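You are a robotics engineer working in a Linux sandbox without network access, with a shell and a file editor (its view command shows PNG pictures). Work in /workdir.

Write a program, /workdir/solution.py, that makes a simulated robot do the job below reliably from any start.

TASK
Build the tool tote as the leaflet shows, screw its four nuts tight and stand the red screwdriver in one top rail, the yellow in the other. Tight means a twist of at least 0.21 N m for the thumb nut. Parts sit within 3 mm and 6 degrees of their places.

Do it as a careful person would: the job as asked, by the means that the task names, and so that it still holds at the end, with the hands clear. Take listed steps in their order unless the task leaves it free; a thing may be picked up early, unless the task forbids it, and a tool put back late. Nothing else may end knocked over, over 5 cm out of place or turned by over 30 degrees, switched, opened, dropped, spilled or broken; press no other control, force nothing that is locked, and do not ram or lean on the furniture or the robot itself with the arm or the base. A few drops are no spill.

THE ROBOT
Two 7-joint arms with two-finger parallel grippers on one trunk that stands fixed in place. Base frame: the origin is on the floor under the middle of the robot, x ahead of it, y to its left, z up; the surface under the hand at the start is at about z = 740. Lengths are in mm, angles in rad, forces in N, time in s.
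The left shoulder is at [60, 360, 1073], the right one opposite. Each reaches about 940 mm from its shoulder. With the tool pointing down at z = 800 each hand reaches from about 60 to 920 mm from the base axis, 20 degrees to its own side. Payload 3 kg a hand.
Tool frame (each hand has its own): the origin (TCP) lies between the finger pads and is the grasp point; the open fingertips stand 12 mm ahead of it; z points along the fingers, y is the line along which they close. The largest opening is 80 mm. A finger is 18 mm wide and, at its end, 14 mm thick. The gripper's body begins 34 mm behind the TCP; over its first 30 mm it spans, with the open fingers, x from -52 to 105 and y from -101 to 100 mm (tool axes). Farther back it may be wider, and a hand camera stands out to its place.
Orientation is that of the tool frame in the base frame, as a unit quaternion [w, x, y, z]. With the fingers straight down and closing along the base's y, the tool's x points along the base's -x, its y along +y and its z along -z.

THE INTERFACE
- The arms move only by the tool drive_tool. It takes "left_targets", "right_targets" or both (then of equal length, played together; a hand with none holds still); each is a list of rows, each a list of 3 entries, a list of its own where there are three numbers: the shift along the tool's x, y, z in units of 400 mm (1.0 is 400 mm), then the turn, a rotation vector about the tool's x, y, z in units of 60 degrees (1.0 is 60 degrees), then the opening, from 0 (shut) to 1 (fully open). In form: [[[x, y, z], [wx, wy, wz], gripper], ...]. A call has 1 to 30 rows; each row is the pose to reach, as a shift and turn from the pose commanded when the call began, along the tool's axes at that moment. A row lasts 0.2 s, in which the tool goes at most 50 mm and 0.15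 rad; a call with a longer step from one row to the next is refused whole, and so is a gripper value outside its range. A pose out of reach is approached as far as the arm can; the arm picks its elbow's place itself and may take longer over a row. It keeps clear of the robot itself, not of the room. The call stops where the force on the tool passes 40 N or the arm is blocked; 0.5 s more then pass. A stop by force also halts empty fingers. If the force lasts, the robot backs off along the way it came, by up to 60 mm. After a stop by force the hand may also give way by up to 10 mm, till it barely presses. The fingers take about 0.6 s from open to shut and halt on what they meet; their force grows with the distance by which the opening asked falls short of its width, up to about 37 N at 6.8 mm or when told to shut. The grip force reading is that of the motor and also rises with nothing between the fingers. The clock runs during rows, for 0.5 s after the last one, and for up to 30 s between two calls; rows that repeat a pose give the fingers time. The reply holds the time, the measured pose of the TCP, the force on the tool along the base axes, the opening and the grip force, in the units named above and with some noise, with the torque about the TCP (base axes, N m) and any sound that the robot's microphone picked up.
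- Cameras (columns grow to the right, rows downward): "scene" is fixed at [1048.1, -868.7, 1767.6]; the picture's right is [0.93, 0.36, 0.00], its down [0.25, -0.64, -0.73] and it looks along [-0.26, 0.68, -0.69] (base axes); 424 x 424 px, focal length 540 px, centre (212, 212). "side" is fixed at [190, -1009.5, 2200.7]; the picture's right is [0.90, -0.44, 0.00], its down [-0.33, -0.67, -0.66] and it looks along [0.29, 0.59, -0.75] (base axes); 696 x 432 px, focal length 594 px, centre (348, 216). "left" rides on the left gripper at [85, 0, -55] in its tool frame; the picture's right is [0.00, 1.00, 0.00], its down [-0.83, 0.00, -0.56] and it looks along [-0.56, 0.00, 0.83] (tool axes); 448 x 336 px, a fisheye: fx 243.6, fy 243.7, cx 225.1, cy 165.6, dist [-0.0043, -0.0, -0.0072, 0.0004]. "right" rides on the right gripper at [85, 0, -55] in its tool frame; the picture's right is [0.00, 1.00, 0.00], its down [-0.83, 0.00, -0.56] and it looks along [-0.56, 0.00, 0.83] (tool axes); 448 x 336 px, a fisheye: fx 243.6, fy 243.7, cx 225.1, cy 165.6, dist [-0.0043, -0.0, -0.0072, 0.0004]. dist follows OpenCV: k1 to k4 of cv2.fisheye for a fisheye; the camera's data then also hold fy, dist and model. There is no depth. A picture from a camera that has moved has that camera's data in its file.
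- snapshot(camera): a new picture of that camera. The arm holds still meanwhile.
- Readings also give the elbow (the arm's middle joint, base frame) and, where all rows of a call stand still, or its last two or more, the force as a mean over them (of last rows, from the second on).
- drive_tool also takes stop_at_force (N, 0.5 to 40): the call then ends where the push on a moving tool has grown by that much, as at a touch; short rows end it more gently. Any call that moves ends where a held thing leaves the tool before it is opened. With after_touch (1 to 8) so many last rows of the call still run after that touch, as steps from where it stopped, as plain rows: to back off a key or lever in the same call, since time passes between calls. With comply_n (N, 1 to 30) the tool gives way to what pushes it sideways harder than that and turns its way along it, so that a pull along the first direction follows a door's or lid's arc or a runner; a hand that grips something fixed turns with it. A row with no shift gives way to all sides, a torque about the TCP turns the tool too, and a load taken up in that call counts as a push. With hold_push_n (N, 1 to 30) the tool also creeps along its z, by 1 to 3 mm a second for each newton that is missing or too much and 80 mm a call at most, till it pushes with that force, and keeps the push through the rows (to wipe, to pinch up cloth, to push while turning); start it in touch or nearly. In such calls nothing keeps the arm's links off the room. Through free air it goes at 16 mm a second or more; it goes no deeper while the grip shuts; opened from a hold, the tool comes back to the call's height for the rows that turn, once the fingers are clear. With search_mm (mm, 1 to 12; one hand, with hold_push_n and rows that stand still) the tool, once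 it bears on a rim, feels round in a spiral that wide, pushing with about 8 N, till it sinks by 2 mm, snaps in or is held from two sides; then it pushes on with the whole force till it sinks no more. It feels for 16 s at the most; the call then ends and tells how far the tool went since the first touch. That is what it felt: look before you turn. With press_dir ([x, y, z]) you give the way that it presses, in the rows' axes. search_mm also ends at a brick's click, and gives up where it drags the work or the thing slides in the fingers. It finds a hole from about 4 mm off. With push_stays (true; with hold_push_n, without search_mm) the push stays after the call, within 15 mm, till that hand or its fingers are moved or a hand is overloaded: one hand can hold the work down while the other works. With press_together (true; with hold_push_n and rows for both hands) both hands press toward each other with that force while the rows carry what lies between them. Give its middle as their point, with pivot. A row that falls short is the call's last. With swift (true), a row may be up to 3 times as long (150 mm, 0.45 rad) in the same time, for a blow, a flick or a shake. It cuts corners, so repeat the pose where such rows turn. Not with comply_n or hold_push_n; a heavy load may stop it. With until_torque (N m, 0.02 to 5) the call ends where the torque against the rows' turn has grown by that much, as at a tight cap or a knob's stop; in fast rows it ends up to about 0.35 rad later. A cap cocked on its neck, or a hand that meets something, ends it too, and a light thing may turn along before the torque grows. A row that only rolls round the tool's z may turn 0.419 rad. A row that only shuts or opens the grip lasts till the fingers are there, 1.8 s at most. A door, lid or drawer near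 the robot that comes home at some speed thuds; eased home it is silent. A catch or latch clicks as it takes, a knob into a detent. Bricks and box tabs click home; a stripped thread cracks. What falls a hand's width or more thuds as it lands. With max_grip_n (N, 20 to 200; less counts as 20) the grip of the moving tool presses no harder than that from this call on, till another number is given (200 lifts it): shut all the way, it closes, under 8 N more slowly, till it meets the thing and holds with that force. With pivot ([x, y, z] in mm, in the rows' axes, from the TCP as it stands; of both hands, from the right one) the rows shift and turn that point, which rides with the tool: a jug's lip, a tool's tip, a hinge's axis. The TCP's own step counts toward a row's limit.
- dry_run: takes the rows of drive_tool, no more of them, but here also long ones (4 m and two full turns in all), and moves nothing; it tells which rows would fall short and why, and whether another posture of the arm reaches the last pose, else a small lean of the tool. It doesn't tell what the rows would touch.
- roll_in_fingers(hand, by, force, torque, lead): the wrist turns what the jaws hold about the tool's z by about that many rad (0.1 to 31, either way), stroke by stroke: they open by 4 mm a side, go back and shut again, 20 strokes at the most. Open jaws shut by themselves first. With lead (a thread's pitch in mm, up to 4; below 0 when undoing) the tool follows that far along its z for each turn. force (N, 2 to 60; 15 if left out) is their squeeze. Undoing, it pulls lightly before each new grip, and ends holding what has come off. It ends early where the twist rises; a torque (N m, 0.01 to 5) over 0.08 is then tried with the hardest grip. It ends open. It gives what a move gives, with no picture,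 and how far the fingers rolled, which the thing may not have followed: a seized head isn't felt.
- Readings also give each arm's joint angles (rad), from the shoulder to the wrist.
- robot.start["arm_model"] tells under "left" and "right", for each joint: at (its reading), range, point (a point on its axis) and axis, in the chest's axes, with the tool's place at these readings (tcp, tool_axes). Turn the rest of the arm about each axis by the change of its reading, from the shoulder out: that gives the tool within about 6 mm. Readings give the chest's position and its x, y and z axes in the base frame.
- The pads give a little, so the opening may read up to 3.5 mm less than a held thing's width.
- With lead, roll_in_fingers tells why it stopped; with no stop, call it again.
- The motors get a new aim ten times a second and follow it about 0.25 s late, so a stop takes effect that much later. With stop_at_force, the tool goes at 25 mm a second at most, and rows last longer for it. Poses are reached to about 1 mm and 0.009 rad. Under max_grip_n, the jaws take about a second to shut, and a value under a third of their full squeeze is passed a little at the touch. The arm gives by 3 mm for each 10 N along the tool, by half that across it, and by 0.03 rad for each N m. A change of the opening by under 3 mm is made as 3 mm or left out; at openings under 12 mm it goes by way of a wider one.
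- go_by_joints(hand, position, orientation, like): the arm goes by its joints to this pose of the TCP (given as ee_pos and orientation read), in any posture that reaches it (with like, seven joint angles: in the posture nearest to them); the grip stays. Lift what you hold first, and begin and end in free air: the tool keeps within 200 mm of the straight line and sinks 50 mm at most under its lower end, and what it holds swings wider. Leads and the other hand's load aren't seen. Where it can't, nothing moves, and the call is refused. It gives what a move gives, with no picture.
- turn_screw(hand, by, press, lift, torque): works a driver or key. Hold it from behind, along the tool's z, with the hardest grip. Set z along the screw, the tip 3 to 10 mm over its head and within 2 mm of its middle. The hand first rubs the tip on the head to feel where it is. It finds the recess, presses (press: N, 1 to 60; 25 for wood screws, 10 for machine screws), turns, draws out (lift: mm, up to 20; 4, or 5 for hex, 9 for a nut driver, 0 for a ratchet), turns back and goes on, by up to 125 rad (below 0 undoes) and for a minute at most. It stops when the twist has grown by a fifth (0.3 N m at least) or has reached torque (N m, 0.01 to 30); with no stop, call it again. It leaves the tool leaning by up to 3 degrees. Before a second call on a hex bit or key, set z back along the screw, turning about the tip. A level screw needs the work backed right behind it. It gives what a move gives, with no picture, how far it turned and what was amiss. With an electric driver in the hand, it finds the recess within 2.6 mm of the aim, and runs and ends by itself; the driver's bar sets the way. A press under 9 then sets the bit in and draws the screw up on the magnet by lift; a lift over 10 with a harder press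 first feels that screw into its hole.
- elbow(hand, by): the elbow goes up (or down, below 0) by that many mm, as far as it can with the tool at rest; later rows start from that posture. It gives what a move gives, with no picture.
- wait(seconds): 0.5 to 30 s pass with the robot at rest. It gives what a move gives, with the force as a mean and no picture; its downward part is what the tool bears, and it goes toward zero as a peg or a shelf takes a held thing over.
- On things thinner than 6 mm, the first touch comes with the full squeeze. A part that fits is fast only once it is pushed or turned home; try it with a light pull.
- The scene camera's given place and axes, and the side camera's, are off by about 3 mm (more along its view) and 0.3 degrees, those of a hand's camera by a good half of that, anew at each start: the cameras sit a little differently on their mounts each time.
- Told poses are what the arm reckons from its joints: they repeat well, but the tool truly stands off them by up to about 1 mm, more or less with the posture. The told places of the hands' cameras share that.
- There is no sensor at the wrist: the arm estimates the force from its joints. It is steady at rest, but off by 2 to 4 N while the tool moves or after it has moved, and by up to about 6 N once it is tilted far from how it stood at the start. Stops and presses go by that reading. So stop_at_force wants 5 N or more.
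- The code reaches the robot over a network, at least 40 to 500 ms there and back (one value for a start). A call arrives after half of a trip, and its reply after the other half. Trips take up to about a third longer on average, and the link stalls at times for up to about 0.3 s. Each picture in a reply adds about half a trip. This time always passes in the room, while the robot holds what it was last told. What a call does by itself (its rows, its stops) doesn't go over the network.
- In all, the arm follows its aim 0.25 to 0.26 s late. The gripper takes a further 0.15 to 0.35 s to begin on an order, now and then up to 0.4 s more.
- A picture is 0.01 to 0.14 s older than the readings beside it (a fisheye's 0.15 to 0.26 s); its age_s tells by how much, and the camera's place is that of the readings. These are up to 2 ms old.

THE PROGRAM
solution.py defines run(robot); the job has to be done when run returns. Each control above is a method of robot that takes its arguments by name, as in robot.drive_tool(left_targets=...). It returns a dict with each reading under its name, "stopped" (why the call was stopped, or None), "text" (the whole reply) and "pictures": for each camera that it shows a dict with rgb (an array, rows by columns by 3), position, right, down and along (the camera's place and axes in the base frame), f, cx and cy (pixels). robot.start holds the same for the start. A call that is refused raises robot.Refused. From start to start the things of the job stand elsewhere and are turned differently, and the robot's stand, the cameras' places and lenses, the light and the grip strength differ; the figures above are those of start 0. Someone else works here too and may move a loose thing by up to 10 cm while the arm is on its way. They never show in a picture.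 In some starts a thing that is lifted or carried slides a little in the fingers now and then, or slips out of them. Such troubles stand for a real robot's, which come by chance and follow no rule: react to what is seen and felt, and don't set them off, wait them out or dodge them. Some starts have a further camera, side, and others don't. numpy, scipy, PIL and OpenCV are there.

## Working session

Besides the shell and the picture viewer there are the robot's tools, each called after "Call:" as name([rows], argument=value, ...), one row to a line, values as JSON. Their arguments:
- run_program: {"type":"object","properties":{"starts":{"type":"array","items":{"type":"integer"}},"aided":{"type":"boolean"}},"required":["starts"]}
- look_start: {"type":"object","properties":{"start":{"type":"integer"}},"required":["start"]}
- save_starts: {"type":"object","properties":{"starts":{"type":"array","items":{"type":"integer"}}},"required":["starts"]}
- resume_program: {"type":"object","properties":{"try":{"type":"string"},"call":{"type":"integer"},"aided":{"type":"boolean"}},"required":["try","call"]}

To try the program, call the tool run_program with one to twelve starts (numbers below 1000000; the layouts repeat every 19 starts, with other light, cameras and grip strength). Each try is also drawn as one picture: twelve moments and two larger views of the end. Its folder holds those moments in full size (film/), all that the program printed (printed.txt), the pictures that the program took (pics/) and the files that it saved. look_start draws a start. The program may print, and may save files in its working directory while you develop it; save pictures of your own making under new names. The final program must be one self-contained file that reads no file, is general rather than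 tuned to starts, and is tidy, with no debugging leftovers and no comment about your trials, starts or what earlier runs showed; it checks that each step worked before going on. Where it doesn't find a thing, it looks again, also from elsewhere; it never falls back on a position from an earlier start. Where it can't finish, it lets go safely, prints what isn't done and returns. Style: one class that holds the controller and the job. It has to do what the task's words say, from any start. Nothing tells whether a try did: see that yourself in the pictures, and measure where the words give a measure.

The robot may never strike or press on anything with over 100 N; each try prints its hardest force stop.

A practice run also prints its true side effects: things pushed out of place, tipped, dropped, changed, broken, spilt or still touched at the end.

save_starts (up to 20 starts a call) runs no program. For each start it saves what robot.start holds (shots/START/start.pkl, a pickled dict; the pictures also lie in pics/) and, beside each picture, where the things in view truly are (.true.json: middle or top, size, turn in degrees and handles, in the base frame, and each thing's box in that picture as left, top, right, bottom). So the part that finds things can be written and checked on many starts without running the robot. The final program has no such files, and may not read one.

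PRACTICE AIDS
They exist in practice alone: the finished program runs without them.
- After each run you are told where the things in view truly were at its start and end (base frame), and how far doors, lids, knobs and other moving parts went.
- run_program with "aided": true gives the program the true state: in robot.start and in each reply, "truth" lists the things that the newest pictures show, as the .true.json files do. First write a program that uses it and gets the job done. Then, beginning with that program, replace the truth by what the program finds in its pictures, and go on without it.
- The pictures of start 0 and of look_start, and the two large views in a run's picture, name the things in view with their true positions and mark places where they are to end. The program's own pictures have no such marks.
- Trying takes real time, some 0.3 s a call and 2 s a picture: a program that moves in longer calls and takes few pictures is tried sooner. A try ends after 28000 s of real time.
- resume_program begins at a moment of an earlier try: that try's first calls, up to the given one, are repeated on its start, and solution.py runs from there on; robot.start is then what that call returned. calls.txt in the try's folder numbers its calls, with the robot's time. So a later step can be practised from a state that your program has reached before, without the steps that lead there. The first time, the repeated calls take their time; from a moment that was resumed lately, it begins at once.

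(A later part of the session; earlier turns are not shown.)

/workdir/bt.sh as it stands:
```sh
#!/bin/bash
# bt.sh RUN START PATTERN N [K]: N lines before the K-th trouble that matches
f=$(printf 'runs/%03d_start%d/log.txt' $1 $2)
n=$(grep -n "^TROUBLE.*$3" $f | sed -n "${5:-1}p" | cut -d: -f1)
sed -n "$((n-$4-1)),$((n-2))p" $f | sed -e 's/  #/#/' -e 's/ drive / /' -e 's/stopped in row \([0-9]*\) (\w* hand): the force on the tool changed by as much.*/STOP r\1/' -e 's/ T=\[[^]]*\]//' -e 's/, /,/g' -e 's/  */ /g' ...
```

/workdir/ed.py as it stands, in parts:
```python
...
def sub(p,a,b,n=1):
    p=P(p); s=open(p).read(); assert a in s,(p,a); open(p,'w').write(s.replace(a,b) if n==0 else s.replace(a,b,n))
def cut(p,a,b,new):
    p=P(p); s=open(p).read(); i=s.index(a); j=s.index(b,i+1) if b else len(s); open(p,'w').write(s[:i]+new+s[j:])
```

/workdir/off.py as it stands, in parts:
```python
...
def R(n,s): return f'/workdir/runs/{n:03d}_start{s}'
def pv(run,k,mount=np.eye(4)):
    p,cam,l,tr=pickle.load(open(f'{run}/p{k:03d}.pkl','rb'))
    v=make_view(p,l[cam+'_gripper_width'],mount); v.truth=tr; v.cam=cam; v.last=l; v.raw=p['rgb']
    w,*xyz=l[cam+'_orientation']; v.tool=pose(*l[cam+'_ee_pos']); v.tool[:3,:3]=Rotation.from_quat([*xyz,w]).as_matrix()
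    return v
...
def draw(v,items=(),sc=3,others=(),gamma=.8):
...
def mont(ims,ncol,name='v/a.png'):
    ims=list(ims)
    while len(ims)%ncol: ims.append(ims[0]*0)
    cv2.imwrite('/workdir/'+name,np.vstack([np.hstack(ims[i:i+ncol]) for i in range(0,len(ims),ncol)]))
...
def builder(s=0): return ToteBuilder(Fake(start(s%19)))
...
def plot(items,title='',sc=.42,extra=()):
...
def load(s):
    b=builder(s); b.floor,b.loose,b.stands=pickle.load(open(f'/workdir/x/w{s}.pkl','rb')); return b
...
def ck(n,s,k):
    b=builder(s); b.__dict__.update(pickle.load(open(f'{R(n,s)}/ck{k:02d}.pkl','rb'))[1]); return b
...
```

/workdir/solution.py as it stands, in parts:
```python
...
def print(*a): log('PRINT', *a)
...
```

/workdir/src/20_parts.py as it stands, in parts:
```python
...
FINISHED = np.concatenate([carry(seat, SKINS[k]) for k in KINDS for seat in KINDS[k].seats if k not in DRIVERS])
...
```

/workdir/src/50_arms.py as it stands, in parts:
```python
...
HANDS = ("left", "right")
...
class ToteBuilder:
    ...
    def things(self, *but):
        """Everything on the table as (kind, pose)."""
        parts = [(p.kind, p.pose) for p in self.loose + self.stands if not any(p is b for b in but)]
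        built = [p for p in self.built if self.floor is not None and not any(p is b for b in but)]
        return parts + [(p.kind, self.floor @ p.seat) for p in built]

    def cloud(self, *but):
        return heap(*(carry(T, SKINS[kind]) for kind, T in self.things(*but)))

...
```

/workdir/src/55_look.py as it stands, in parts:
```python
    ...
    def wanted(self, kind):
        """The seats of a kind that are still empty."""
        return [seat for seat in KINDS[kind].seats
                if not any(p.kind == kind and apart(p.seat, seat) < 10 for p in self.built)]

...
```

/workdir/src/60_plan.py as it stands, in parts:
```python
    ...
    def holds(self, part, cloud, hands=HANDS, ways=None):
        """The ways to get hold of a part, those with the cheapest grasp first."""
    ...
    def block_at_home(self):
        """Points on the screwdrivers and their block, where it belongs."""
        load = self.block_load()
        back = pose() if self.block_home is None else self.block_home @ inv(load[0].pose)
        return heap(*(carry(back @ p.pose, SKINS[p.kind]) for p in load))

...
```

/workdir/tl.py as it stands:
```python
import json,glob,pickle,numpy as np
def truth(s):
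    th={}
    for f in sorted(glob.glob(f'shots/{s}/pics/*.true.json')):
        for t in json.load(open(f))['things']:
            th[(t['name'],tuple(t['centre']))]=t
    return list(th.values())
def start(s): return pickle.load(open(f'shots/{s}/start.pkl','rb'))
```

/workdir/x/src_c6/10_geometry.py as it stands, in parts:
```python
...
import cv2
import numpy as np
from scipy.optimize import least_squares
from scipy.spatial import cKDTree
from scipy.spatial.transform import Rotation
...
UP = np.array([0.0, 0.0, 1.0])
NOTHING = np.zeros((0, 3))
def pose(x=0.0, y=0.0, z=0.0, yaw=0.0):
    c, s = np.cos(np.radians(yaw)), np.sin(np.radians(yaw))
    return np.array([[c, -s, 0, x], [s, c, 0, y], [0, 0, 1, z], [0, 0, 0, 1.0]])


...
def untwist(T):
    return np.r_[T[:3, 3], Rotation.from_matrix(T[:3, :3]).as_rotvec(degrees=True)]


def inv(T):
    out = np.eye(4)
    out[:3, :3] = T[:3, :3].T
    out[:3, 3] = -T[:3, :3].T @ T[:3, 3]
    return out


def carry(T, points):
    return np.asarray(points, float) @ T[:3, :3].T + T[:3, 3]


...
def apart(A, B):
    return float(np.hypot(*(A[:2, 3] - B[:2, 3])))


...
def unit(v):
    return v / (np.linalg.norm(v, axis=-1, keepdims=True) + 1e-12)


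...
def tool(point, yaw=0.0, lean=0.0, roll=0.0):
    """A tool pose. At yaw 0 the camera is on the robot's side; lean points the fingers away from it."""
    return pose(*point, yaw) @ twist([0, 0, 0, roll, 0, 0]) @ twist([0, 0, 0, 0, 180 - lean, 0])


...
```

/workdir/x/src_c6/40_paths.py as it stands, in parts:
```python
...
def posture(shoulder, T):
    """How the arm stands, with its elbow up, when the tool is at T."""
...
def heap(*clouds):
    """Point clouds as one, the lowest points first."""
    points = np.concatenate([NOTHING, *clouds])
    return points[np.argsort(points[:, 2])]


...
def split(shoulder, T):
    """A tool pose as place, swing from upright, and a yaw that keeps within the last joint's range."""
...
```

```bash
cd /workdir && cp -r src x/src_c7 && python - <<'E'
from ed import *
cut('10','def inv(T):','def carry(','')
sub('10','import numpy as np\n','import numpy as np\nfrom numpy.linalg import inv\n')
E
cat ed.py; sed -n 1,45p src/10_geometry.py | tail -32; f() { ./bt.sh 21 $1 "$2" $3 $4 | sed -e 's/\] \(0\.[0-9]*\) \[.*/] \1/' -e 's/ t=[0-9.]*//' -e 's/ w=.*STOP/ STOP/' -e 's/ g=.*//'; }; f 42 "not seen" 30; f 42 "top rail is not where" 24
```

```text
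import glob
def P(p): return glob.glob('/workdir/src/'+p+'*')[0]
def sub(p,a,b,n=1):
    p=P(p); s=open(p).read(); assert a in s,(p,a); open(p,'w').write(s.replace(a,b) if n==0 else s.replace(a,b,n))
def cut(p,a,b,new):
    p=P(p); s=open(p).read(); i=s.index(a); j=s.index(b,i+1) if b else len(s); open(p,'w').write(s[:i]+new+s[j:])
from numpy.linalg import inv
from scipy.optimize import least_squares
from scipy.spatial import cKDTree
from scipy.spatial.transform import Rotation

# ---------------------------------------------------------------- poses

UP = np.array([0.0, 0.0, 1.0])
NOTHING = np.zeros((0, 3))


def pose(x=0.0, y=0.0, z=0.0, yaw=0.0):
    c, s = np.cos(np.radians(yaw)), np.sin(np.radians(yaw))
    return np.array([[c, -s, 0, x], [s, c, 0, y], [0, 0, 1, z], [0, 0, 0, 1.0]])


def twist(x):
    """The pose for a shift and a rotation vector, six numbers in all."""
    T = np.eye(4)
    T[:3, :3] = cv2.Rodrigues(np.radians(np.asarray(x[3:6], float)))[0]
    T[:3, 3] = x[:3]
    return T


def untwist(T):
    return np.r_[T[:3, 3], Rotation.from_matrix(T[:3, :3]).as_rotvec(degrees=True)]


def carry(T, points):
    return np.asarray(points, float) @ T[:3, :3].T + T[:3, 3]


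#434 r [1] p=[658.5,-411.7,783.8] F=[0.5,-1.5,-0.2] w=74.0
#435 r [12,np.int64(8)] p=[658.6,-412.0,755.2] F=[-0.4,-2.5,2.3] w=74.0
#436 r [2] p=[658.6,-412.0,755.1] F=[-0.4,-2.5,2.3] w=51.3
#437 r [3] p=[658.3,-412.6,777.6] F=[0.9,-2.3,-2.6] w=51.3
#438 r [18] p=[590.2,-145.9,890.7] F=[0.5,-2.3,-0.8] w=51.3
#439 pic 138 right
tote right [-1.01 1.21 -1.26 0.01 -0.15 -0.49] 0.61
held rail [-0.83 0.14 0.25 0.03 -0.22 -0.28] 0.76
miss 1.62 24.7
#440 r [3] p=[589.3,-146.5,865.5] F=[1.0,-2.5,0.3] w=51.3
#441 r [2] p=[589.5,-146.3,866.3] F=[0.8,-1.5,-1.0] w=51.3
#442 r [2] p=[589.5,-146.3,866.2] F=[0.8,-1.6,-1.0] w=51.3
#443 r [2] p=[588.5,-145.9,865.9] F=[1.1,-2.3,-0.8] w=51.3
#444 pic 139 right
tote right [-1.56 1.04 -0.67 0. -0.08 -0.31] 0.62
held rail [ 0.29 0.09 -0.27 -0. 0.16 0.1 ] 0.87
miss 0.72 -0.4
#445 r [2] p=[589.7,-146.4,865.8] F=[0.4,-2.4,-0.8] w=51.3
#446 r [2] p=[588.4,-146.1,865.7] F=[0.2,-2.6,-0.8] w=51.3
#447 r [2] p=[588.4,-146.2,865.6] F=[0.2,-2.5,-0.8] w=51.3
#448 r [2] p=[589.6,-146.5,866.6] F=[-0.6,-2.1,-1.7] w=51.3
#449 r [12,7] p=[588.7,-145.8,845.2] F=[-0.4,-0.8,0.9] STOP r9
height rail 0 3.3
#450 r [4,7] p=[588.7,-145.8,845.2] F=[-0.2,-1.4,1.4] STOP r3
height rail 0 3.3
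#451 r [2] p=[588.9,-146.2,845.1] F=[-0.2,-0.5,-1.2] w=63.3
#452 r [5] p=[589.0,-145.8,889.8] F=[0.2,-2.1,-0.2] w=63.3
#453 pic 140 right
tote right [-1.1 1.14 -1.56 -0.07 -0.08 -0.5 ] 0.65
seated rail [-1.04 -2.47 2.33 8.26 -0.74 0.5 ] 0.52
#486 pic 155 right
#487 r [9] p=[830.8,-519.8,954.1] F=[-0.3,-1.8,-0.5] w=80.0
#488 pic 156 right
tote again [ 5.65 1.58 -0.01 0. -0. -0.84] 0.3
find floor [0.17,0.07,0.06,0.04]
seated rail [-0.46 0.33 -9.94 1.03 -0.24 -0.99] 0.26
seated rail [-0.03 1.17 5.79 1.87 4.3 -0.21] 0.61
find rail [0.9]
find nut [1.01,0.81,0.88,0.79]
find red [0.11]
find yellow [0.1]
== ck17 call 488 built 11 cpu 71
#489 r [20] p=[712.8,-248.5,939.3] F=[-0.6,-2.3,0.1] w=80.0
#490 r [11] p=[675.1,-163.2,872.4] F=[-0.4,-2.2,-0.7] w=80.0
#491 elbow r [300] p=[675.5,-162.5,872.2] F=[0.0,-1.8,-0.3] w=80.0
elbow 129.61150874750248 37.74461772921934
#492 pic 157 right
tote right [-0.48 0.71 0.45 -0.11 0.24 -0.18] 0.52
#493 r [7] p=[674.9,-163.6,958.7] F=[0.9,-2.5,-0.4] w=74.0
#494 pic 158 right
sight rail [ 2.65 -0.43 0.21 -1.86 -4.29 -0.12] 0.62
#495 r [5] p=[672.0,-163.4,893.1] F=[-1.4,-2.0,-0.4] w=74.0
#496 pic 159 right
sight rail [-3.4 0.12 0.09 -0.01 -0.03 -1.04] 0.5
```

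```bash
cd /workdir && python - <<'E'
from off import *
ks=(139,140,158,159)
vs=[pv(R(21,42),k) for k in ks]
for k,v in zip(ks,vs): print(k,[ (t['name'],t['centre'],t['yaw'],t.get('foot_top_z'),t.get('size')) for t in (v.truth or []) if 'rail' in t['name']])
F=ck(21,42,16).floor[:3,:3]; print(np.abs(F.T@F-np.eye(3)).max())
mont([draw(v,sc=2) for v in vs],2)
E
```

```text
139 [('top rail', [631.0, -156.0, 855.0], -103.0, [850.0, 861.0], [52.0, 150.0, 10.0]), ('top rail', [707.0, -278.0, 745.0], -90.0, [740.0, 750.0], [52.0, 150.0, 10.0])]
140 [('top rail', [631.0, -155.0, 838.0], -102.0, [827.0, 850.0], [52.0, 150.0, 10.0]), ('top rail', [707.0, -278.0, 745.0], -90.0, [740.0, 750.0], [52.0, 150.0, 10.0])]
158 [('top rail', [631.0, -155.0, 838.0], -102.0, [827.0, 850.0], [52.0, 150.0, 10.0]), ('top rail', [707.0, -278.0, 745.0], -90.0, [740.0, 750.0], [52.0, 150.0, 10.0])]
159 [('top rail', [631.0, -155.0, 838.0], -102.0, [827.0, 850.0], [52.0, 150.0, 10.0]), ('top rail', [707.0, -278.0, 745.0], -90.0, [740.0, 750.0], [52.0, 150.0, 10.0])]
0.007565710142309445
```

View /workdir/v/a.png

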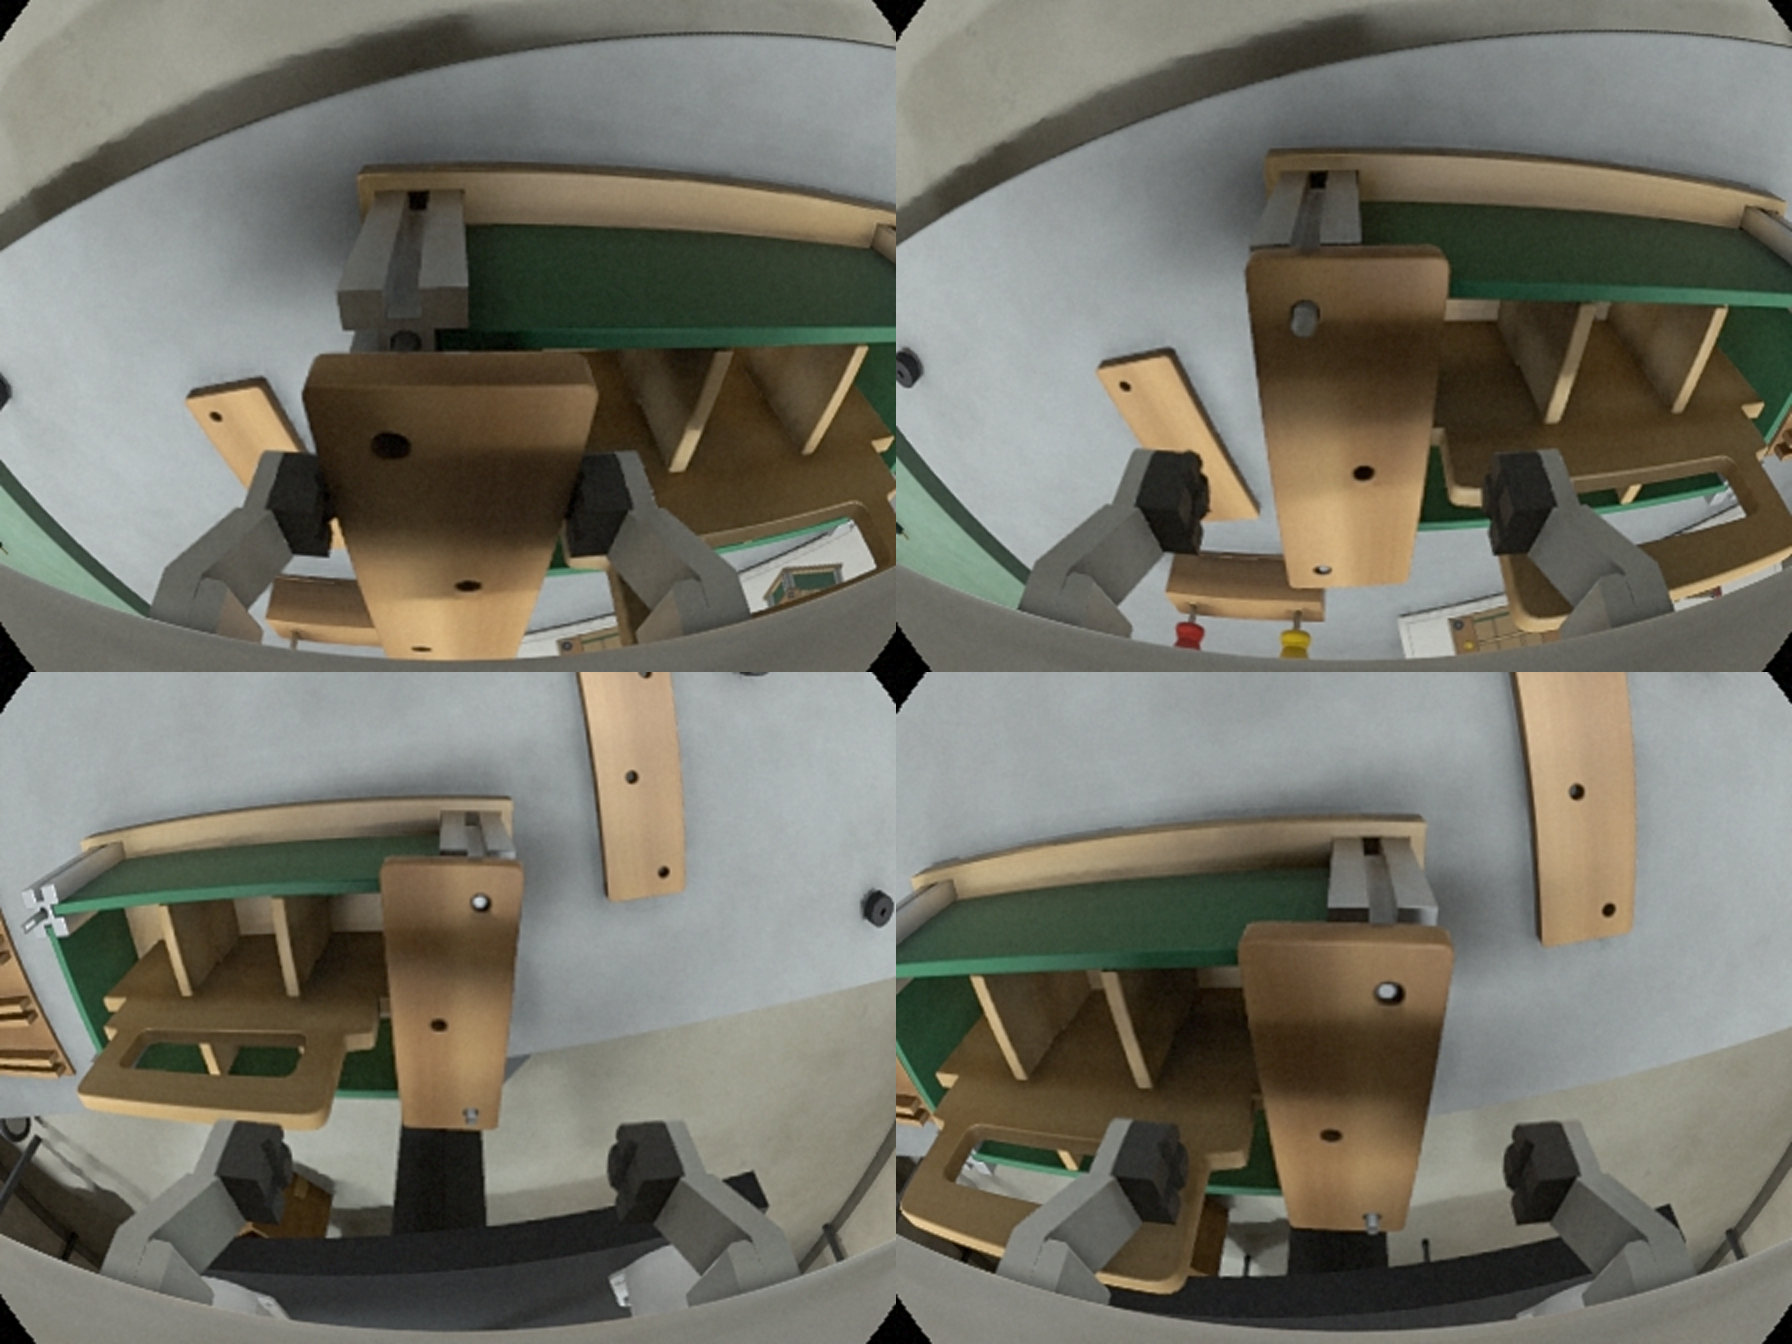

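```bash
cd /workdir && f() { ./bt.sh 21 $1 "$2" $3 $4 | sed -e 's/\] \(0\.[0-9]*\) \[.*/] \1/' -e 's/ t=[0-9.]*//' -e 's/ w=.*STOP/ STOP/' -e 's/ g=.*//'; }; f 47 "did not close" 27; echo; f 54 "did not get" 14;  grep -A4 -m1 "^TROUBLE the left arm" runs/021_start54/log.txt | cut -c1-700; grep -B2 -m1 "^TROUBLE the left arm" runs/021_start54/log.txt | head -1 | cut -c1-900
```

```text
#356 pic 105 right
#357 r [9] p=[830.5,-520.6,955.0] F=[-1.8,2.1,0.8] w=79.9
#358 pic 106 right
tote again [ 0.23 -0.14 -0. 0. 0. 0.05] 0.69
seated long [ 0.5 0.66 6.29 4.63 -0.32 -0.05] 0.34
find handle [0.46,0.31,0.16,0.14]
boards short []
boards long [0.33,0.59]
boards divider [0.69,0.8]
boards handle [0.68]
find rail [0.85,0.63]
find nut [0.93,0.91,0.88,0.56]
find red [0.1]
find yellow [0.14]
== ck15 call 358 built 7 cpu 46
#359 r [14] p=[430.4,-479.2,1051.2] F=[-2.2,1.4,-0.4] w=79.9
#360 l [17] p=[756.7,351.4,914.1] F=[-1.8,-0.1,1.8] w=28.1
#361 pic 107 left
rack [-1.44 0.67 0.19 -0.02 -0.17 0.29] 0.69
sight long [-1.52 0.84 0.14 -1.73 -0.19 0.24] 0.7
#362 l [5] p=[759.8,369.1,851.6] F=[-1.2,-0.1,2.7] w=28.1
#363 pic 108 left
rack [-0.03 -0.07 0.09 -0.17 -0.06 0.11] 0.59
sight long [-0.01 0.05 0.09 -0.07 0.13 0.09] 0.41
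#364 l [1] p=[761.3,373.5,836.0] F=[-1.5,-0.4,1.9] w=28.1
#365 l [12,np.int64(8)] p=[761.9,380.7,809.0] F=[-1.4,-0.2,2.7] w=28.1
#366 l [2] p=[761.9,380.7,809.0] F=[-1.3,-0.1,2.7] w=0.0

elbow 235.23588320905432 148.91718985709102
#111 pic 44 left
sight post [ 0.09 -0.69 -1.22 -0.66 0.63 -0.26] 0.69
#112 l [5] p=[477.7,-100.3,783.2] F=[2.0,0.4,3.8] w=51.8
#113 pic 45 left
sight post [-0.2 0.1 -0.66 0.35 1.14 -1.64] 0.72
#114 l [1] p=[489.2,-106.0,770.8] F=[0.7,-0.9,3.6] w=51.8
#115 l [12,np.int64(5)] p=[507.3,-110.6,753.8] F=[0.0,0.9,3.7] STOP r10
#116 l [2] p=[507.2,-110.7,755.9] F=[1.0,0.2,2.2] w=51.8
#117 l [2] p=[507.2,-110.7,755.9] F=[0.9,0.1,2.6] w=29.8
#118 l [3] p=[507.1,-110.4,777.5] F=[1.4,0.2,1.3] w=29.8
== ck2 call 118 built 0 cpu 41
#119 l [20] p=[538.1,-132.9,892.8] F=[0.9,0.8,2.6] w=29.8
#120 l [10] p=[538.1,-132.5,892.5] F=[-0.5,-0.2,2.5] w=29.8
TROUBLE the left arm did not get where it was sent build>step>go_on_with>set_down>travel>drive
  #121 t=279.7 drive l [20] p=[537.1, -121.7, 908.6] F=[1.5, 2.6, 2.4] T=[-0.1, 0.27, -0.14] w=29.8 g=21.5  left hand out of reach, approached as far as the arm can: row 2 (row 2: joint 3, 6 at its end (1 is at the shoulder); short by 17.0 mm and 0.07 rad)
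PRINT Taking stock again: the left arm did not get where it was sent.
TROUBLE the left arm did not get where it was sent build>take_stock>travel>drive
  #122 t=280.9 drive l [20] p=[538.4, -104.5, 913.3] F=[0.7, 0.6, 3.4] T=[0.25, 0.08, -0.09] w=29.8 g=20.5  left hand out of reach, approached as far as the arm can: row 2 (row 2: joint 3, 6 at its end (1 is at the shoulder); short by 9.0 mm and 0.035 rad)
  #120 t=278.5 drive l [10] p=[538.1, -132.5, 892.5] F=[-0.5, -0.2, 2.5] T=[0.22, 0.07, 0.22] w=29.8 g=21.0  left hand out of reach, approached as far as the arm can: row 1 (row 1: joint 3, 6 at its end (1 is at the shoulder); short by 4.0 mm and 0.105 rad)
```

```bash
cd /workdir && python - <<'E'
from off import *
st=start(54%19); m=st['arm_model']['left']; print(np.round(m['range'],2).tolist())
for k in (43,44,45):
    v=pv(R(21,54),k); print(k,v.cam,v.last['left_joint angles'],v.last['left_elbow'],v.tool[:3,2],v.tool[:3,0], posture(builder(54).shoulder['left'],v.tool)[:2])
print([ (t['name'],t['centre'],t['yaw']) for t in v.truth if 'post' in t['name'] or 'floor' in t['name']])
ims=[draw(pv(R(21,54),k),sc=1.4) for k in (43,44,45)]+[draw(pv(R(21,47),k),sc=1.4) for k in (97,107,108)]
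mont(ims,3)
E
grep -B12 -m1 "pic 44 " runs/021_start54/log.txt | cut -c1-150
```

```text
[[-2.86, 2.86], [-1.73, 1.73], [-2.86, 2.86], [0.1, 3.04], [-2.86, 2.86], [-0.58, 3.12], [-3.65, 2.08]]
43 right [-0.588, -0.476, 0.26, 2.599, 0.145, 1.012, -0.436] [10.1, 301.1, 1389.8] [ 0. -0. -1.] [-0.23 -0.97  0.  ] (135.78187349372752, -166.15146243055972)
44 left [-1.524, -0.773, 2.681, 2.307, 0.843, -0.55, -2.974] [84.0, 85.0, 1247.8] [ 0.72 -0.24 -0.65] [ 0.61 -0.2   0.76] (310.9117486970998, 56.960077371496254)
45 left [-1.548, -0.979, 2.588, 2.152, 0.651, -0.487, -2.74] [97.2, 58.1, 1191.0] [ 0.73 -0.23 -0.64] [ 0.61 -0.19  0.77] (256.0979974425212, 59.17227614128791)
[('tote floor', [705.0, 59.0, 793.0], 14.0), ('slotted corner post', [593.0, -344.0, 777.0], -168.0), ('slotted corner post', [577.0, -216.0, 777.0], -6.0), ('slotted corner post', [679.0, -443.0, 777.0], 164.0), ('slotted corner post', [538.0, -120.0, 755.0], 71.0)]
  #102 pic 42 right
  #103 t=239.1 drive r [20] p=[539.8, -109.7, 860.6] F=[0.9, -0.7, 0.3] T=[-0.02, 0.04, 0.06] w=80.0 g=0.0 
  #104 t=240.3 drive r [2] p=[540.1, -110.2, 860.5] F=[0.3, -0.9, 0.3] T=[0.0, -0.02, 0.06] w=80.0 g=0.0 
  #105 pic 43 right
close post [(array([ 573.13, -131.55,  755.41, -117.1 ,   19.35,  117.59]), 0.65), (array([ 573.14, -131.55,  755.42, -117.1 ,   19.37,  117.6 ]), 0.6
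== ck1 call 105 t=240.3 built 0 cpu 40
  #106 t=245.3 drive r [16] p=[429.4, -480.9, 1049.7] F=[0.7, -0.4, -1.2] T=[-0.02, 0.1, 0.03] w=80.0 g=0.1 
  #107 t=251.3 drive l [20] p=[430.4, 165.2, 984.5] F=[1.0, -0.1, 1.3] T=[0.09, 0.24, 0.01] w=51.8 g=0.0 
  #108 t=256.2 drive l [20] p=[431.0, -82.8, 825.7] F=[1.7, 0.7, 2.6] T=[-0.05, 0.38, -0.04] w=51.8 g=0.2 
  #109 t=257.2 drive l [1] p=[429.7, -83.2, 826.6] F=[1.3, -1.1, 4.0] T=[0.1, 0.51, 0.23] w=51.8 g=0.1 
  #110 t=259.5 elbow l [300] p=[429.8, -84.1, 826.8] F=[2.4, -0.4, 3.7] T=[-0.05, 0.42, 0.07] w=51.8 g=0.0  left hand out of reach, approached as far 
elbow 235.23588320905432 148.91718985709102
  #111 pic 44 left
```

View /workdir/v/a.png

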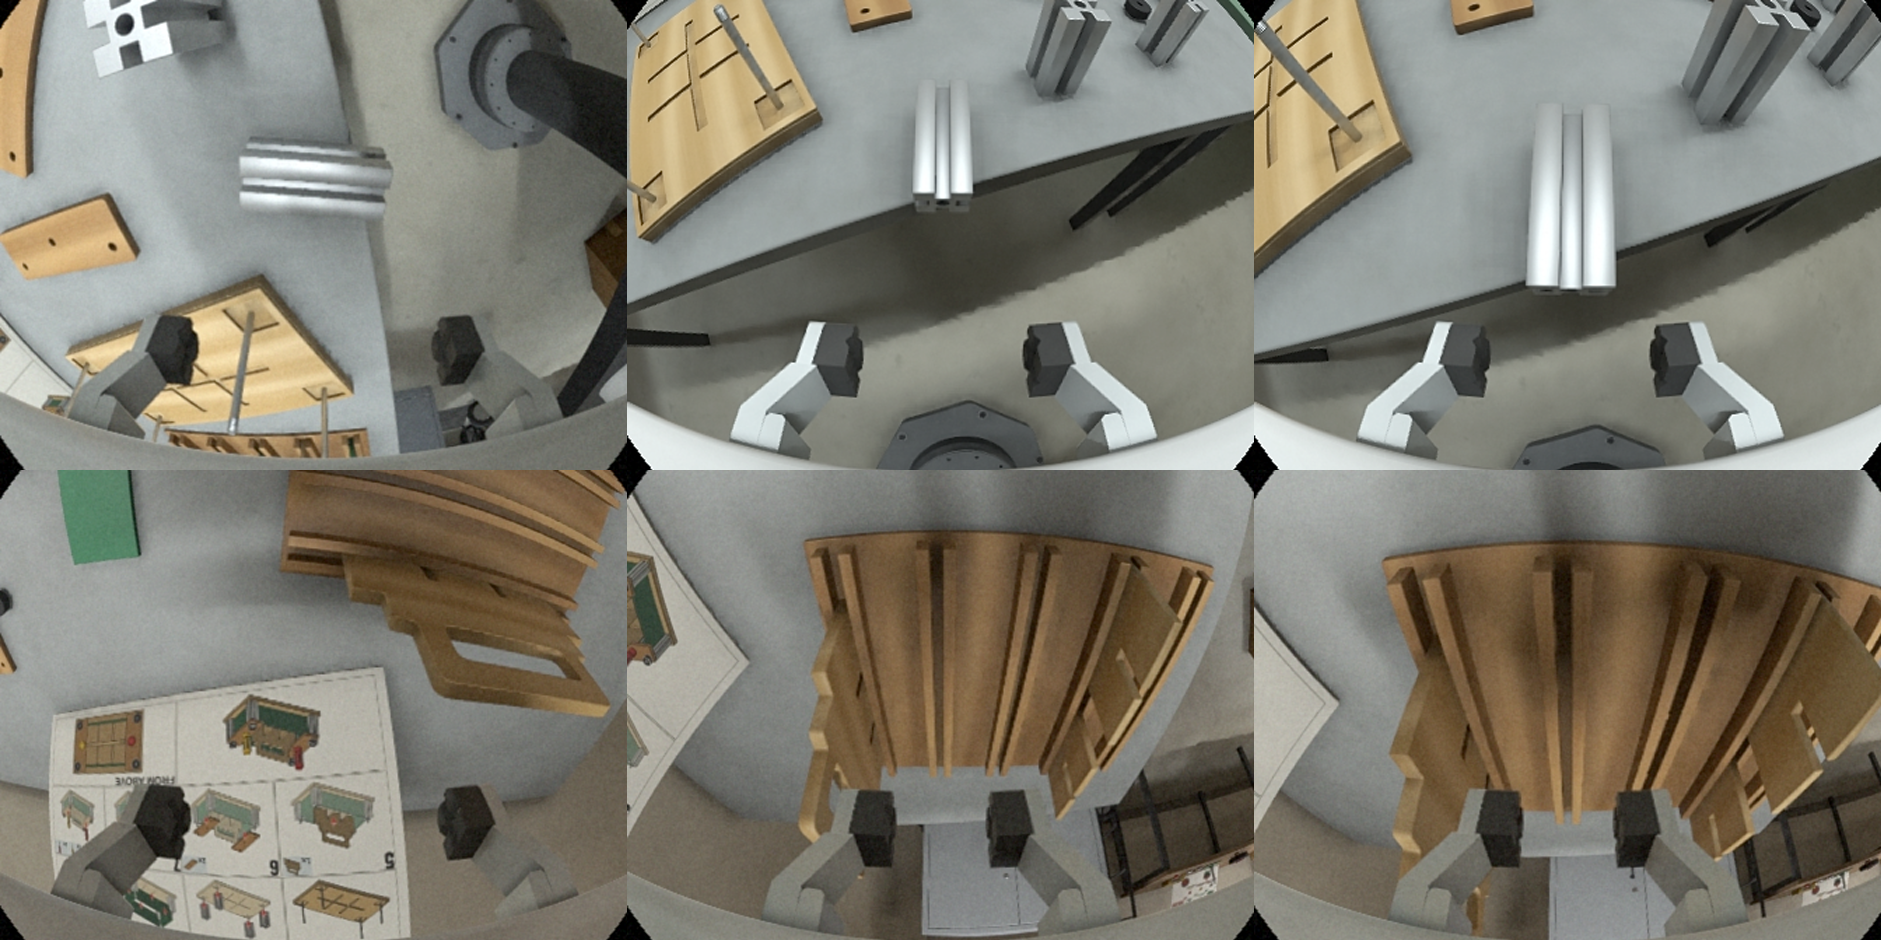

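```bash
cd /workdir && cat > t.py <<'E'
from off import *
rows=[]
b=builder(0)
for d in glob.glob('runs/02[01]_start*'):
    for f in glob.glob(d+'/p*.pkl')[::1]:
        p,cam,l,tr=pickle.load(open(f,'rb'))
        w,*xyz=l[cam+'_orientation']; T=pose(*l[cam+'_ee_pos']); T[:3,:3]=Rotation.from_quat([*xyz,w]).as_matrix()
        if T[2,2]<-0.93: continue
        sh=b.shoulder[cam]; a=posture(sh,T); fore=unit(a.wrist-a.elbow); flat=unit(fore*(1,1,0))
        bend=np.arcsin(fore[2])-.21-np.arctan2(T[2,2],T[:3,2]@flat)
        q=l[cam+'_joint angles']
        rows.append((bend,T[:3,2]@np.cross(UP,flat),q[5],q[4],q[2],a.stretch,np.degrees(np.arccos(-T[2,2])),int(d.split('start')[1])))
rows=np.array(sorted(rows)); print(len(rows)); print(rows[:24]); print(rows[-5:])
E
python t.py; python - <<'E'
from off import *
b=ck(21,39,23)
print([(p.kind,untwist(p.pose)[[0,1,2,5]]) for p in b.loose], untwist(b.floor), [untwist(b.floor@s)[:2] for s in b.wanted('nut')])
for s in b.wanted('nut'):
    for h in HANDS: print(h,posture(b.shoulder[h],tool(carry(b.floor@s,(0,0,15)))).stretch)
n=[p for p in b.loose if p.kind=='nut'][0]
print([(h.hand,h.cost,round(h.cramp,1)) for h in itertools.islice(b.holds(n,b.cloud(n)),6)])
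cv2.imwrite('v/a.png',plot(b.things(),sc=.7))
E
```

```text
583
[[ -0.99   0.05   0.6   -2.84   1.02 357.11  48.01  52.  ]
 [ -0.82   0.04   0.4   -2.85   0.75 337.35  45.18  52.  ]
 [ -0.59   0.4   -0.49   0.65   2.59 256.28  50.19  54.  ]
 [ -0.57   0.43  -0.55   0.84   2.68 311.08  49.78  54.  ]
 [ -0.54   0.02   0.1   -2.78   0.3  335.69  34.97  47.  ]
 [ -0.47   0.02   0.08  -2.54   0.35 352.9   30.85  47.  ]
 [ -0.16  -0.04  -0.14  -0.66  -0.16 102.57  44.92  52.  ]
 [ -0.05  -0.03  -0.01  -0.65   0.    46.2   45.03  52.  ]
 [  0.01  -0.4    0.05  -0.39  -0.78 294.84  29.06  51.  ]
 [  0.02   0.01   0.04   0.46   0.33 449.19  25.22  52.  ]
 [  0.02   0.01   0.04   0.46   0.33 449.14  25.22  52.  ]
 [  0.03   0.01   0.04   0.46   0.33 448.77  25.22  52.  ]
 [  0.03   0.     0.03   0.01  -0.02 437.62  24.91  41.  ]
 [  0.03   0.     0.03   0.01  -0.02 437.64  24.91  41.  ]
 [  0.03   0.     0.03   0.01  -0.02 437.55  24.91  41.  ]
 [  0.03  -0.04   0.03  -0.08   0.21 446.66  25.13  53.  ]
 [  0.03  -0.04   0.03  -0.08   0.21 446.68  25.13  53.  ]
 [  0.03  -0.04   0.03  -0.08   0.21 446.67  25.13  53.  ]
 [  0.03  -0.34   0.06  -0.4   -0.63 276.54  25.62  51.  ]
 [  0.03  -0.     0.04   0.27   0.24 444.81  24.86  51.  ]
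 [  0.03  -0.     0.04   0.27   0.24 444.76  24.86  51.  ]
 [  0.03  -0.     0.04   0.27   0.24 444.68  24.86  51.  ]
 [  0.03  -0.03   0.08   0.68   1.   429.14  25.    24.  ]
 [  0.03  -0.     0.04   0.27   0.24 444.62  24.86  51.  ]]
[[ 1.59 -0.31  1.57 -0.02  0.43 17.93 24.87 57.  ]
 [ 1.59 -0.31  1.57 -0.02  0.43 17.85 24.87 57.  ]
 [ 1.74 -0.34  1.68  0.06  0.46 40.02 39.54 39.  ]
 [ 1.75 -0.33  1.71  0.    0.43 17.8  39.12 39.  ]
 [ 1.8  -0.34  1.74  0.07  0.46 35.6  40.04 39.  ]]
[('nut', array([877.04, -70.56, 740.  ,   0.  ])), ('red', array([ 942.48, -347.69,  745.  ,    0.  ])), ('yellow', array([ 960.41, -262.63,  745.  ,    0.  ]))] [654.16  21.12 739.99  -0.56   0.26 110.21] [array([670.29, 150.54])]
left 162.05612476888928
right 11.616399907059872
[]
```

View /workdir/v/a.png

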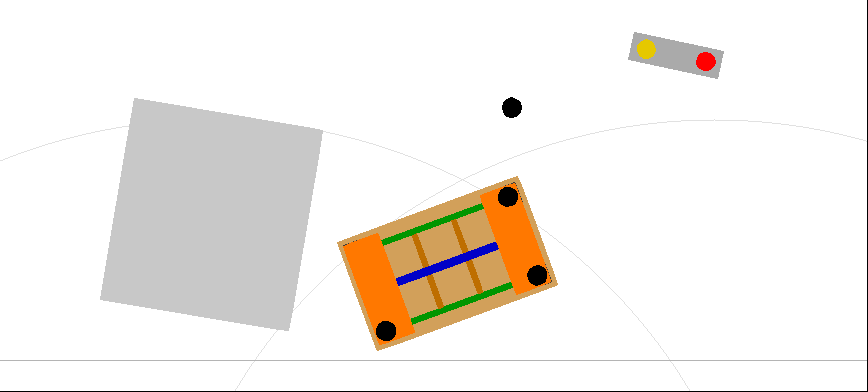

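```bash
cd /workdir && python - <<'E'
from off import *
for k in (3,5,7,8,9,10,11,12,18,19,23):
    b=ck(21,39,k)
    n=min([p for p in b.loose if p.kind=='nut'],key=lambda p:apart(p.pose,pose(877,-70)))
    hs=[(h.hand[0],round(h.cost,1),round(h.cramp,2)) for h in itertools.islice(b.holds(n,heap(carry(b.floor,FINISHED),b.block_at_home())),3)]
    print(k,len(b.built)-1,b.sited,untwist(b.floor)[[0,1,5]],n.pose[:2,3],hs)
E
grep -n "drag\|== ck[5-9]" runs/021_start39/log.txt | head
```

```text
3 3 False [730.77  47.58  89.93] [876.9  -70.33] []
5 3 False [730.77  47.58  89.93] [876.9  -70.33] []
7 3 False [730.77  47.58  89.93] [876.9  -70.33] []
8 3 False [654.93  20.89 110.54] [876.63 -70.55] []
9 4 False [654.97  20.09 110.68] [876.63 -70.55] []
10 5 True [654.6   21.22 110.45] [876.63 -70.55] []
11 6 True [654.29  19.6  110.44] [876.63 -70.55] []
12 7 True [655.    20.5  110.45] [876.63 -70.55] []
18 12 True [654.25  23.85 110.55] [876.63 -70.55] []
19 12 True [655.06  20.89 110.38] [877.04 -70.56] []
23 16 True [654.16  21.12 110.21] [877.04 -70.56] []
211:== ck5 call 149 t=277.9 built 3 cpu 24
231:== ck6 call 164 t=303.5 built 3 cpu 24
232:== ck7 call 164 t=303.5 built 3 cpu 30
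252:TROUBLE the tote is not where it was build>step>bring_floor>drag_floor>look_at_tote>tote_in
299:== ck8 call 212 t=398.8 built 3 cpu 51
336:== ck9 call 237 t=467.7 built 4 cpu 60
```

```bash
cd /workdir && python - <<'E'
from off import *
for k in (3,6,7,8,9):
    b=ck(21,39,k)
    n=min([p for p in b.loose if p.kind=='nut'],key=lambda p:apart(p.pose,pose(877,-70)))
    hs=[(h.hand[0],round(h.cost,1),round(h.cramp,2)) for h in itertools.islice(b.holds(n,b.cloud(n)),3)]
    h2=[(h.hand[0],round(h.cost,1),round(h.cramp,2)) for h in itertools.islice(b.holds(n,NOTHING),3)]
    print(k,hs,h2, b.drag and (untwist(b.drag.route[-1])[[0,1,5]],b.drag.wary))
ims=[plot(ck(21,39,k).things(),f'ck{k}',sc=.6) for k in (1,7,8,9)]
mont(ims,2)
E
python dry.py 1 2>&1 | tail -40 | cut -c1-200
```

```text
3 [] [('r', 7.5, np.float64(0.39)), ('r', 7.5, np.float64(0.4)), ('r', 8.8, np.float64(0.39))] None
6 [] [('r', 7.5, np.float64(0.39)), ('r', 7.5, np.float64(0.4)), ('r', 8.8, np.float64(0.39))] (array([630., -30.,  90.]), False)
7 [] [('r', 7.5, np.float64(0.39)), ('r', 7.5, np.float64(0.4)), ('r', 8.8, np.float64(0.39))] (array([612., -10.,  90.]), True)
8 [] [('r', 7.5, np.float64(0.39)), ('r', 7.5, np.float64(0.39)), ('r', 8.8, np.float64(0.39))] None
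9 [] [('r', 7.5, np.float64(0.39)), ('r', 7.5, np.float64(0.39)), ('r', 8.8, np.float64(0.39))] None
1 poR poR poL raR>/15$7 nuR> DRAG(612,-30,90|0) poL/35$9 nuR>/30$12 .. raR raR nuR [123] nuR [123] nuR [72] nuR>/5$4 nuR [84] reR/30$8 <0> yeR/40$9 <30> [828s cpu 29]
```

View /workdir/v/a.png

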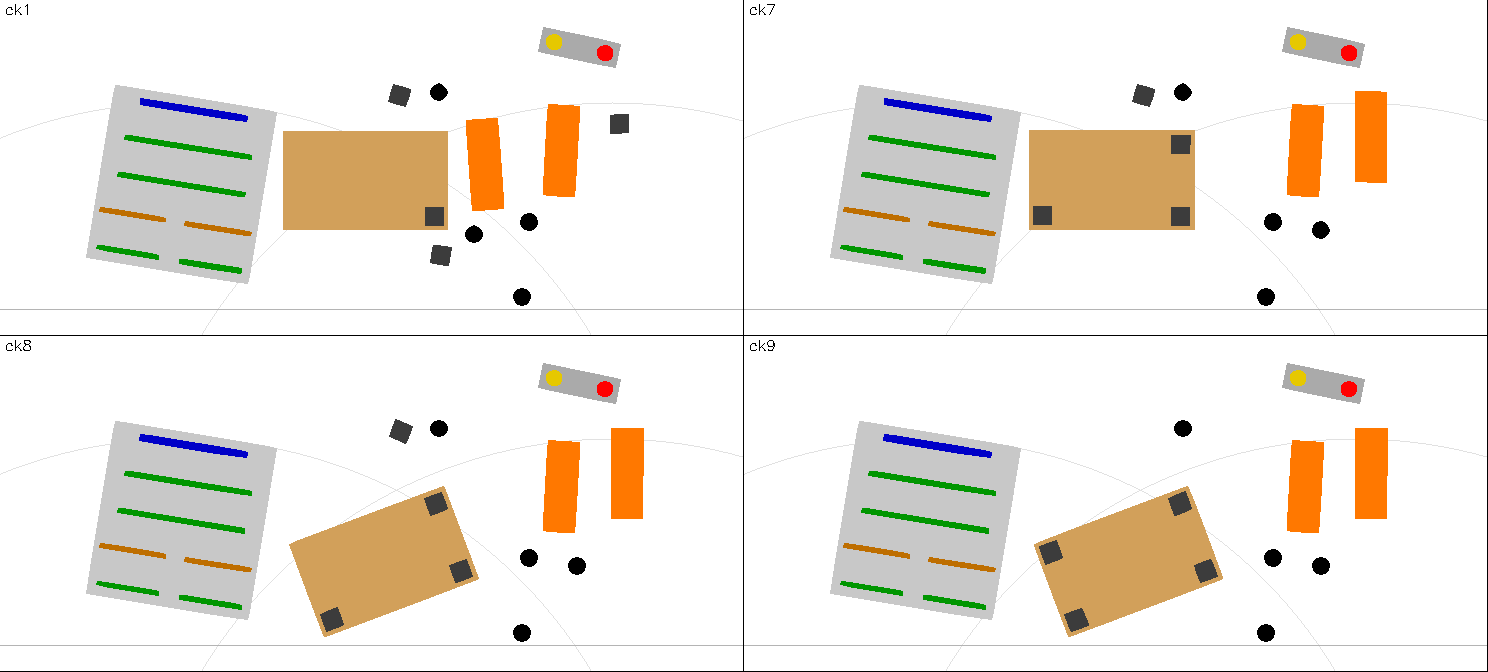

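```bash
cd /workdir && f() { ./bt.sh 21 $1 "$2" $3 $4 | sed -e 's/\] \(0\.[0-9]*\) \[.*/] \1/' -e 's/ t=[0-9.]*//' -e 's/ w=.*STOP/ STOP/' -e 's/ g=.*//'; }; f 24 "nut is not where" 6; echo; f 42 "nut is not where" 6; echo; f 57 "rail is not where" 9; echo; f 45 "slipped" 7 1; echo; f 45 "slipped" 7 2
```

```text
#115 r [19] p=[643.0,-21.4,865.9] F=[-0.1,-1.3,2.2] w=43.6
#116 pic 38 right
sight nut [ 0.22 -0.45 -0.08 -0. -0. 0. ] 0.85
#117 r [5] p=[642.8,-21.6,800.0] F=[-0.5,-1.3,1.1] w=43.6
#118 pic 39 right
sight nut [-0.01 0.11 0. 0. 0. 0. ] 0.0

#129 r [20] p=[836.2,-113.7,848.3] F=[-0.4,-1.1,0.7] w=43.4
#130 pic 42 right
sight nut [-0.45 0.31 0.08 0. -0. 0. ] 0.76
#131 r [5] p=[871.4,-123.1,795.3] F=[0.5,-1.4,0.3] w=43.4
#132 pic 43 right
sight nut [-0.58 -0.31 0. -0. 0. -0. ] 0.14

#144 pic 45 right
sight rail [ 0.14 -0.2 0.17 -0. -0.04 0.09] 0.94
#145 r [2] p=[718.7,-100.2,768.9] F=[0.3,-0.6,1.7] w=0.0
#146 r [6,5] p=[718.7,-100.1,762.2] F=[-0.3,0.1,1.5] STOP r5
#147 r [11,8,[1.2246467991473532e-16,-0.0,1.0]] p=[695.6,-100.2,762.1] F=[0.9,0.3,6.5] w=0.0
#148 r [2] p=[694.5,-99.8,768.2] F=[-1.9,0.2,1.0] w=0.0
#149 r [4] p=[693.9,-100.2,828.2] F=[-0.4,-0.5,0.3] w=0.0
#150 pic 46 right
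sight rail [ 2.27 -20.58 0.02 -0.01 0.03 -2.81] 0.15

#460 pic 138 right
sight nut [-0.11 0.08 0.13 0. 0. -0. ] 0.85
#461 r [1] p=[565.6,-485.3,783.6] F=[-1.3,-1.5,-0.3] w=43.4
#462 r [12,np.int64(8)] p=[565.4,-485.2,755.5] F=[-1.5,0.2,-0.8] w=43.4
#463 r [2] p=[565.4,-485.2,755.5] F=[-1.5,0.2,-0.8] w=27.0
#464 r [3] p=[565.9,-485.1,777.4] F=[-1.2,-0.3,-0.5] w=26.8
#465 r [16] p=[565.7,-484.8,783.9] F=[-2.5,-0.9,-0.4] w=0.0

#573 pic 167 right
sight nut [ 0.14 0.15 0.09 -0. 0. 0. ] 0.72
#574 r [1] p=[780.7,-133.2,784.2] F=[-0.2,-0.7,2.2] w=43.7
#575 r [12,np.int64(8)] p=[780.3,-133.3,754.9] F=[-0.2,0.1,2.4] w=43.7
#576 r [2] p=[780.4,-133.3,755.1] F=[-0.3,0.2,2.5] w=27.0
#577 r [3] p=[780.1,-133.0,776.4] F=[-0.3,-0.3,0.0] w=27.0
#578 r [13] p=[721.7,-41.6,882.6] F=[1.0,-0.5,0.4] w=0.0
```

```bash
cd /workdir && python - <<'E'
from off import *
ims=[draw(pv(R(21,s),k),sc=1.4) for s,k in ((24,38),(42,42),(57,45),(24,39),(42,43),(57,46))]
mont(ims,3)
for k in (45,46): print([ (t['centre'],t['yaw']) for t in pv(R(21,57),k).truth if 'rail' in t['name']])
E
```

```text
[([719.0, -100.0, 745.0], -82.0), ([877.0, -77.0, 745.0], 11.0)]
[([744.0, -128.0, 745.0], -85.0), ([877.0, -77.0, 745.0], 11.0)]
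```

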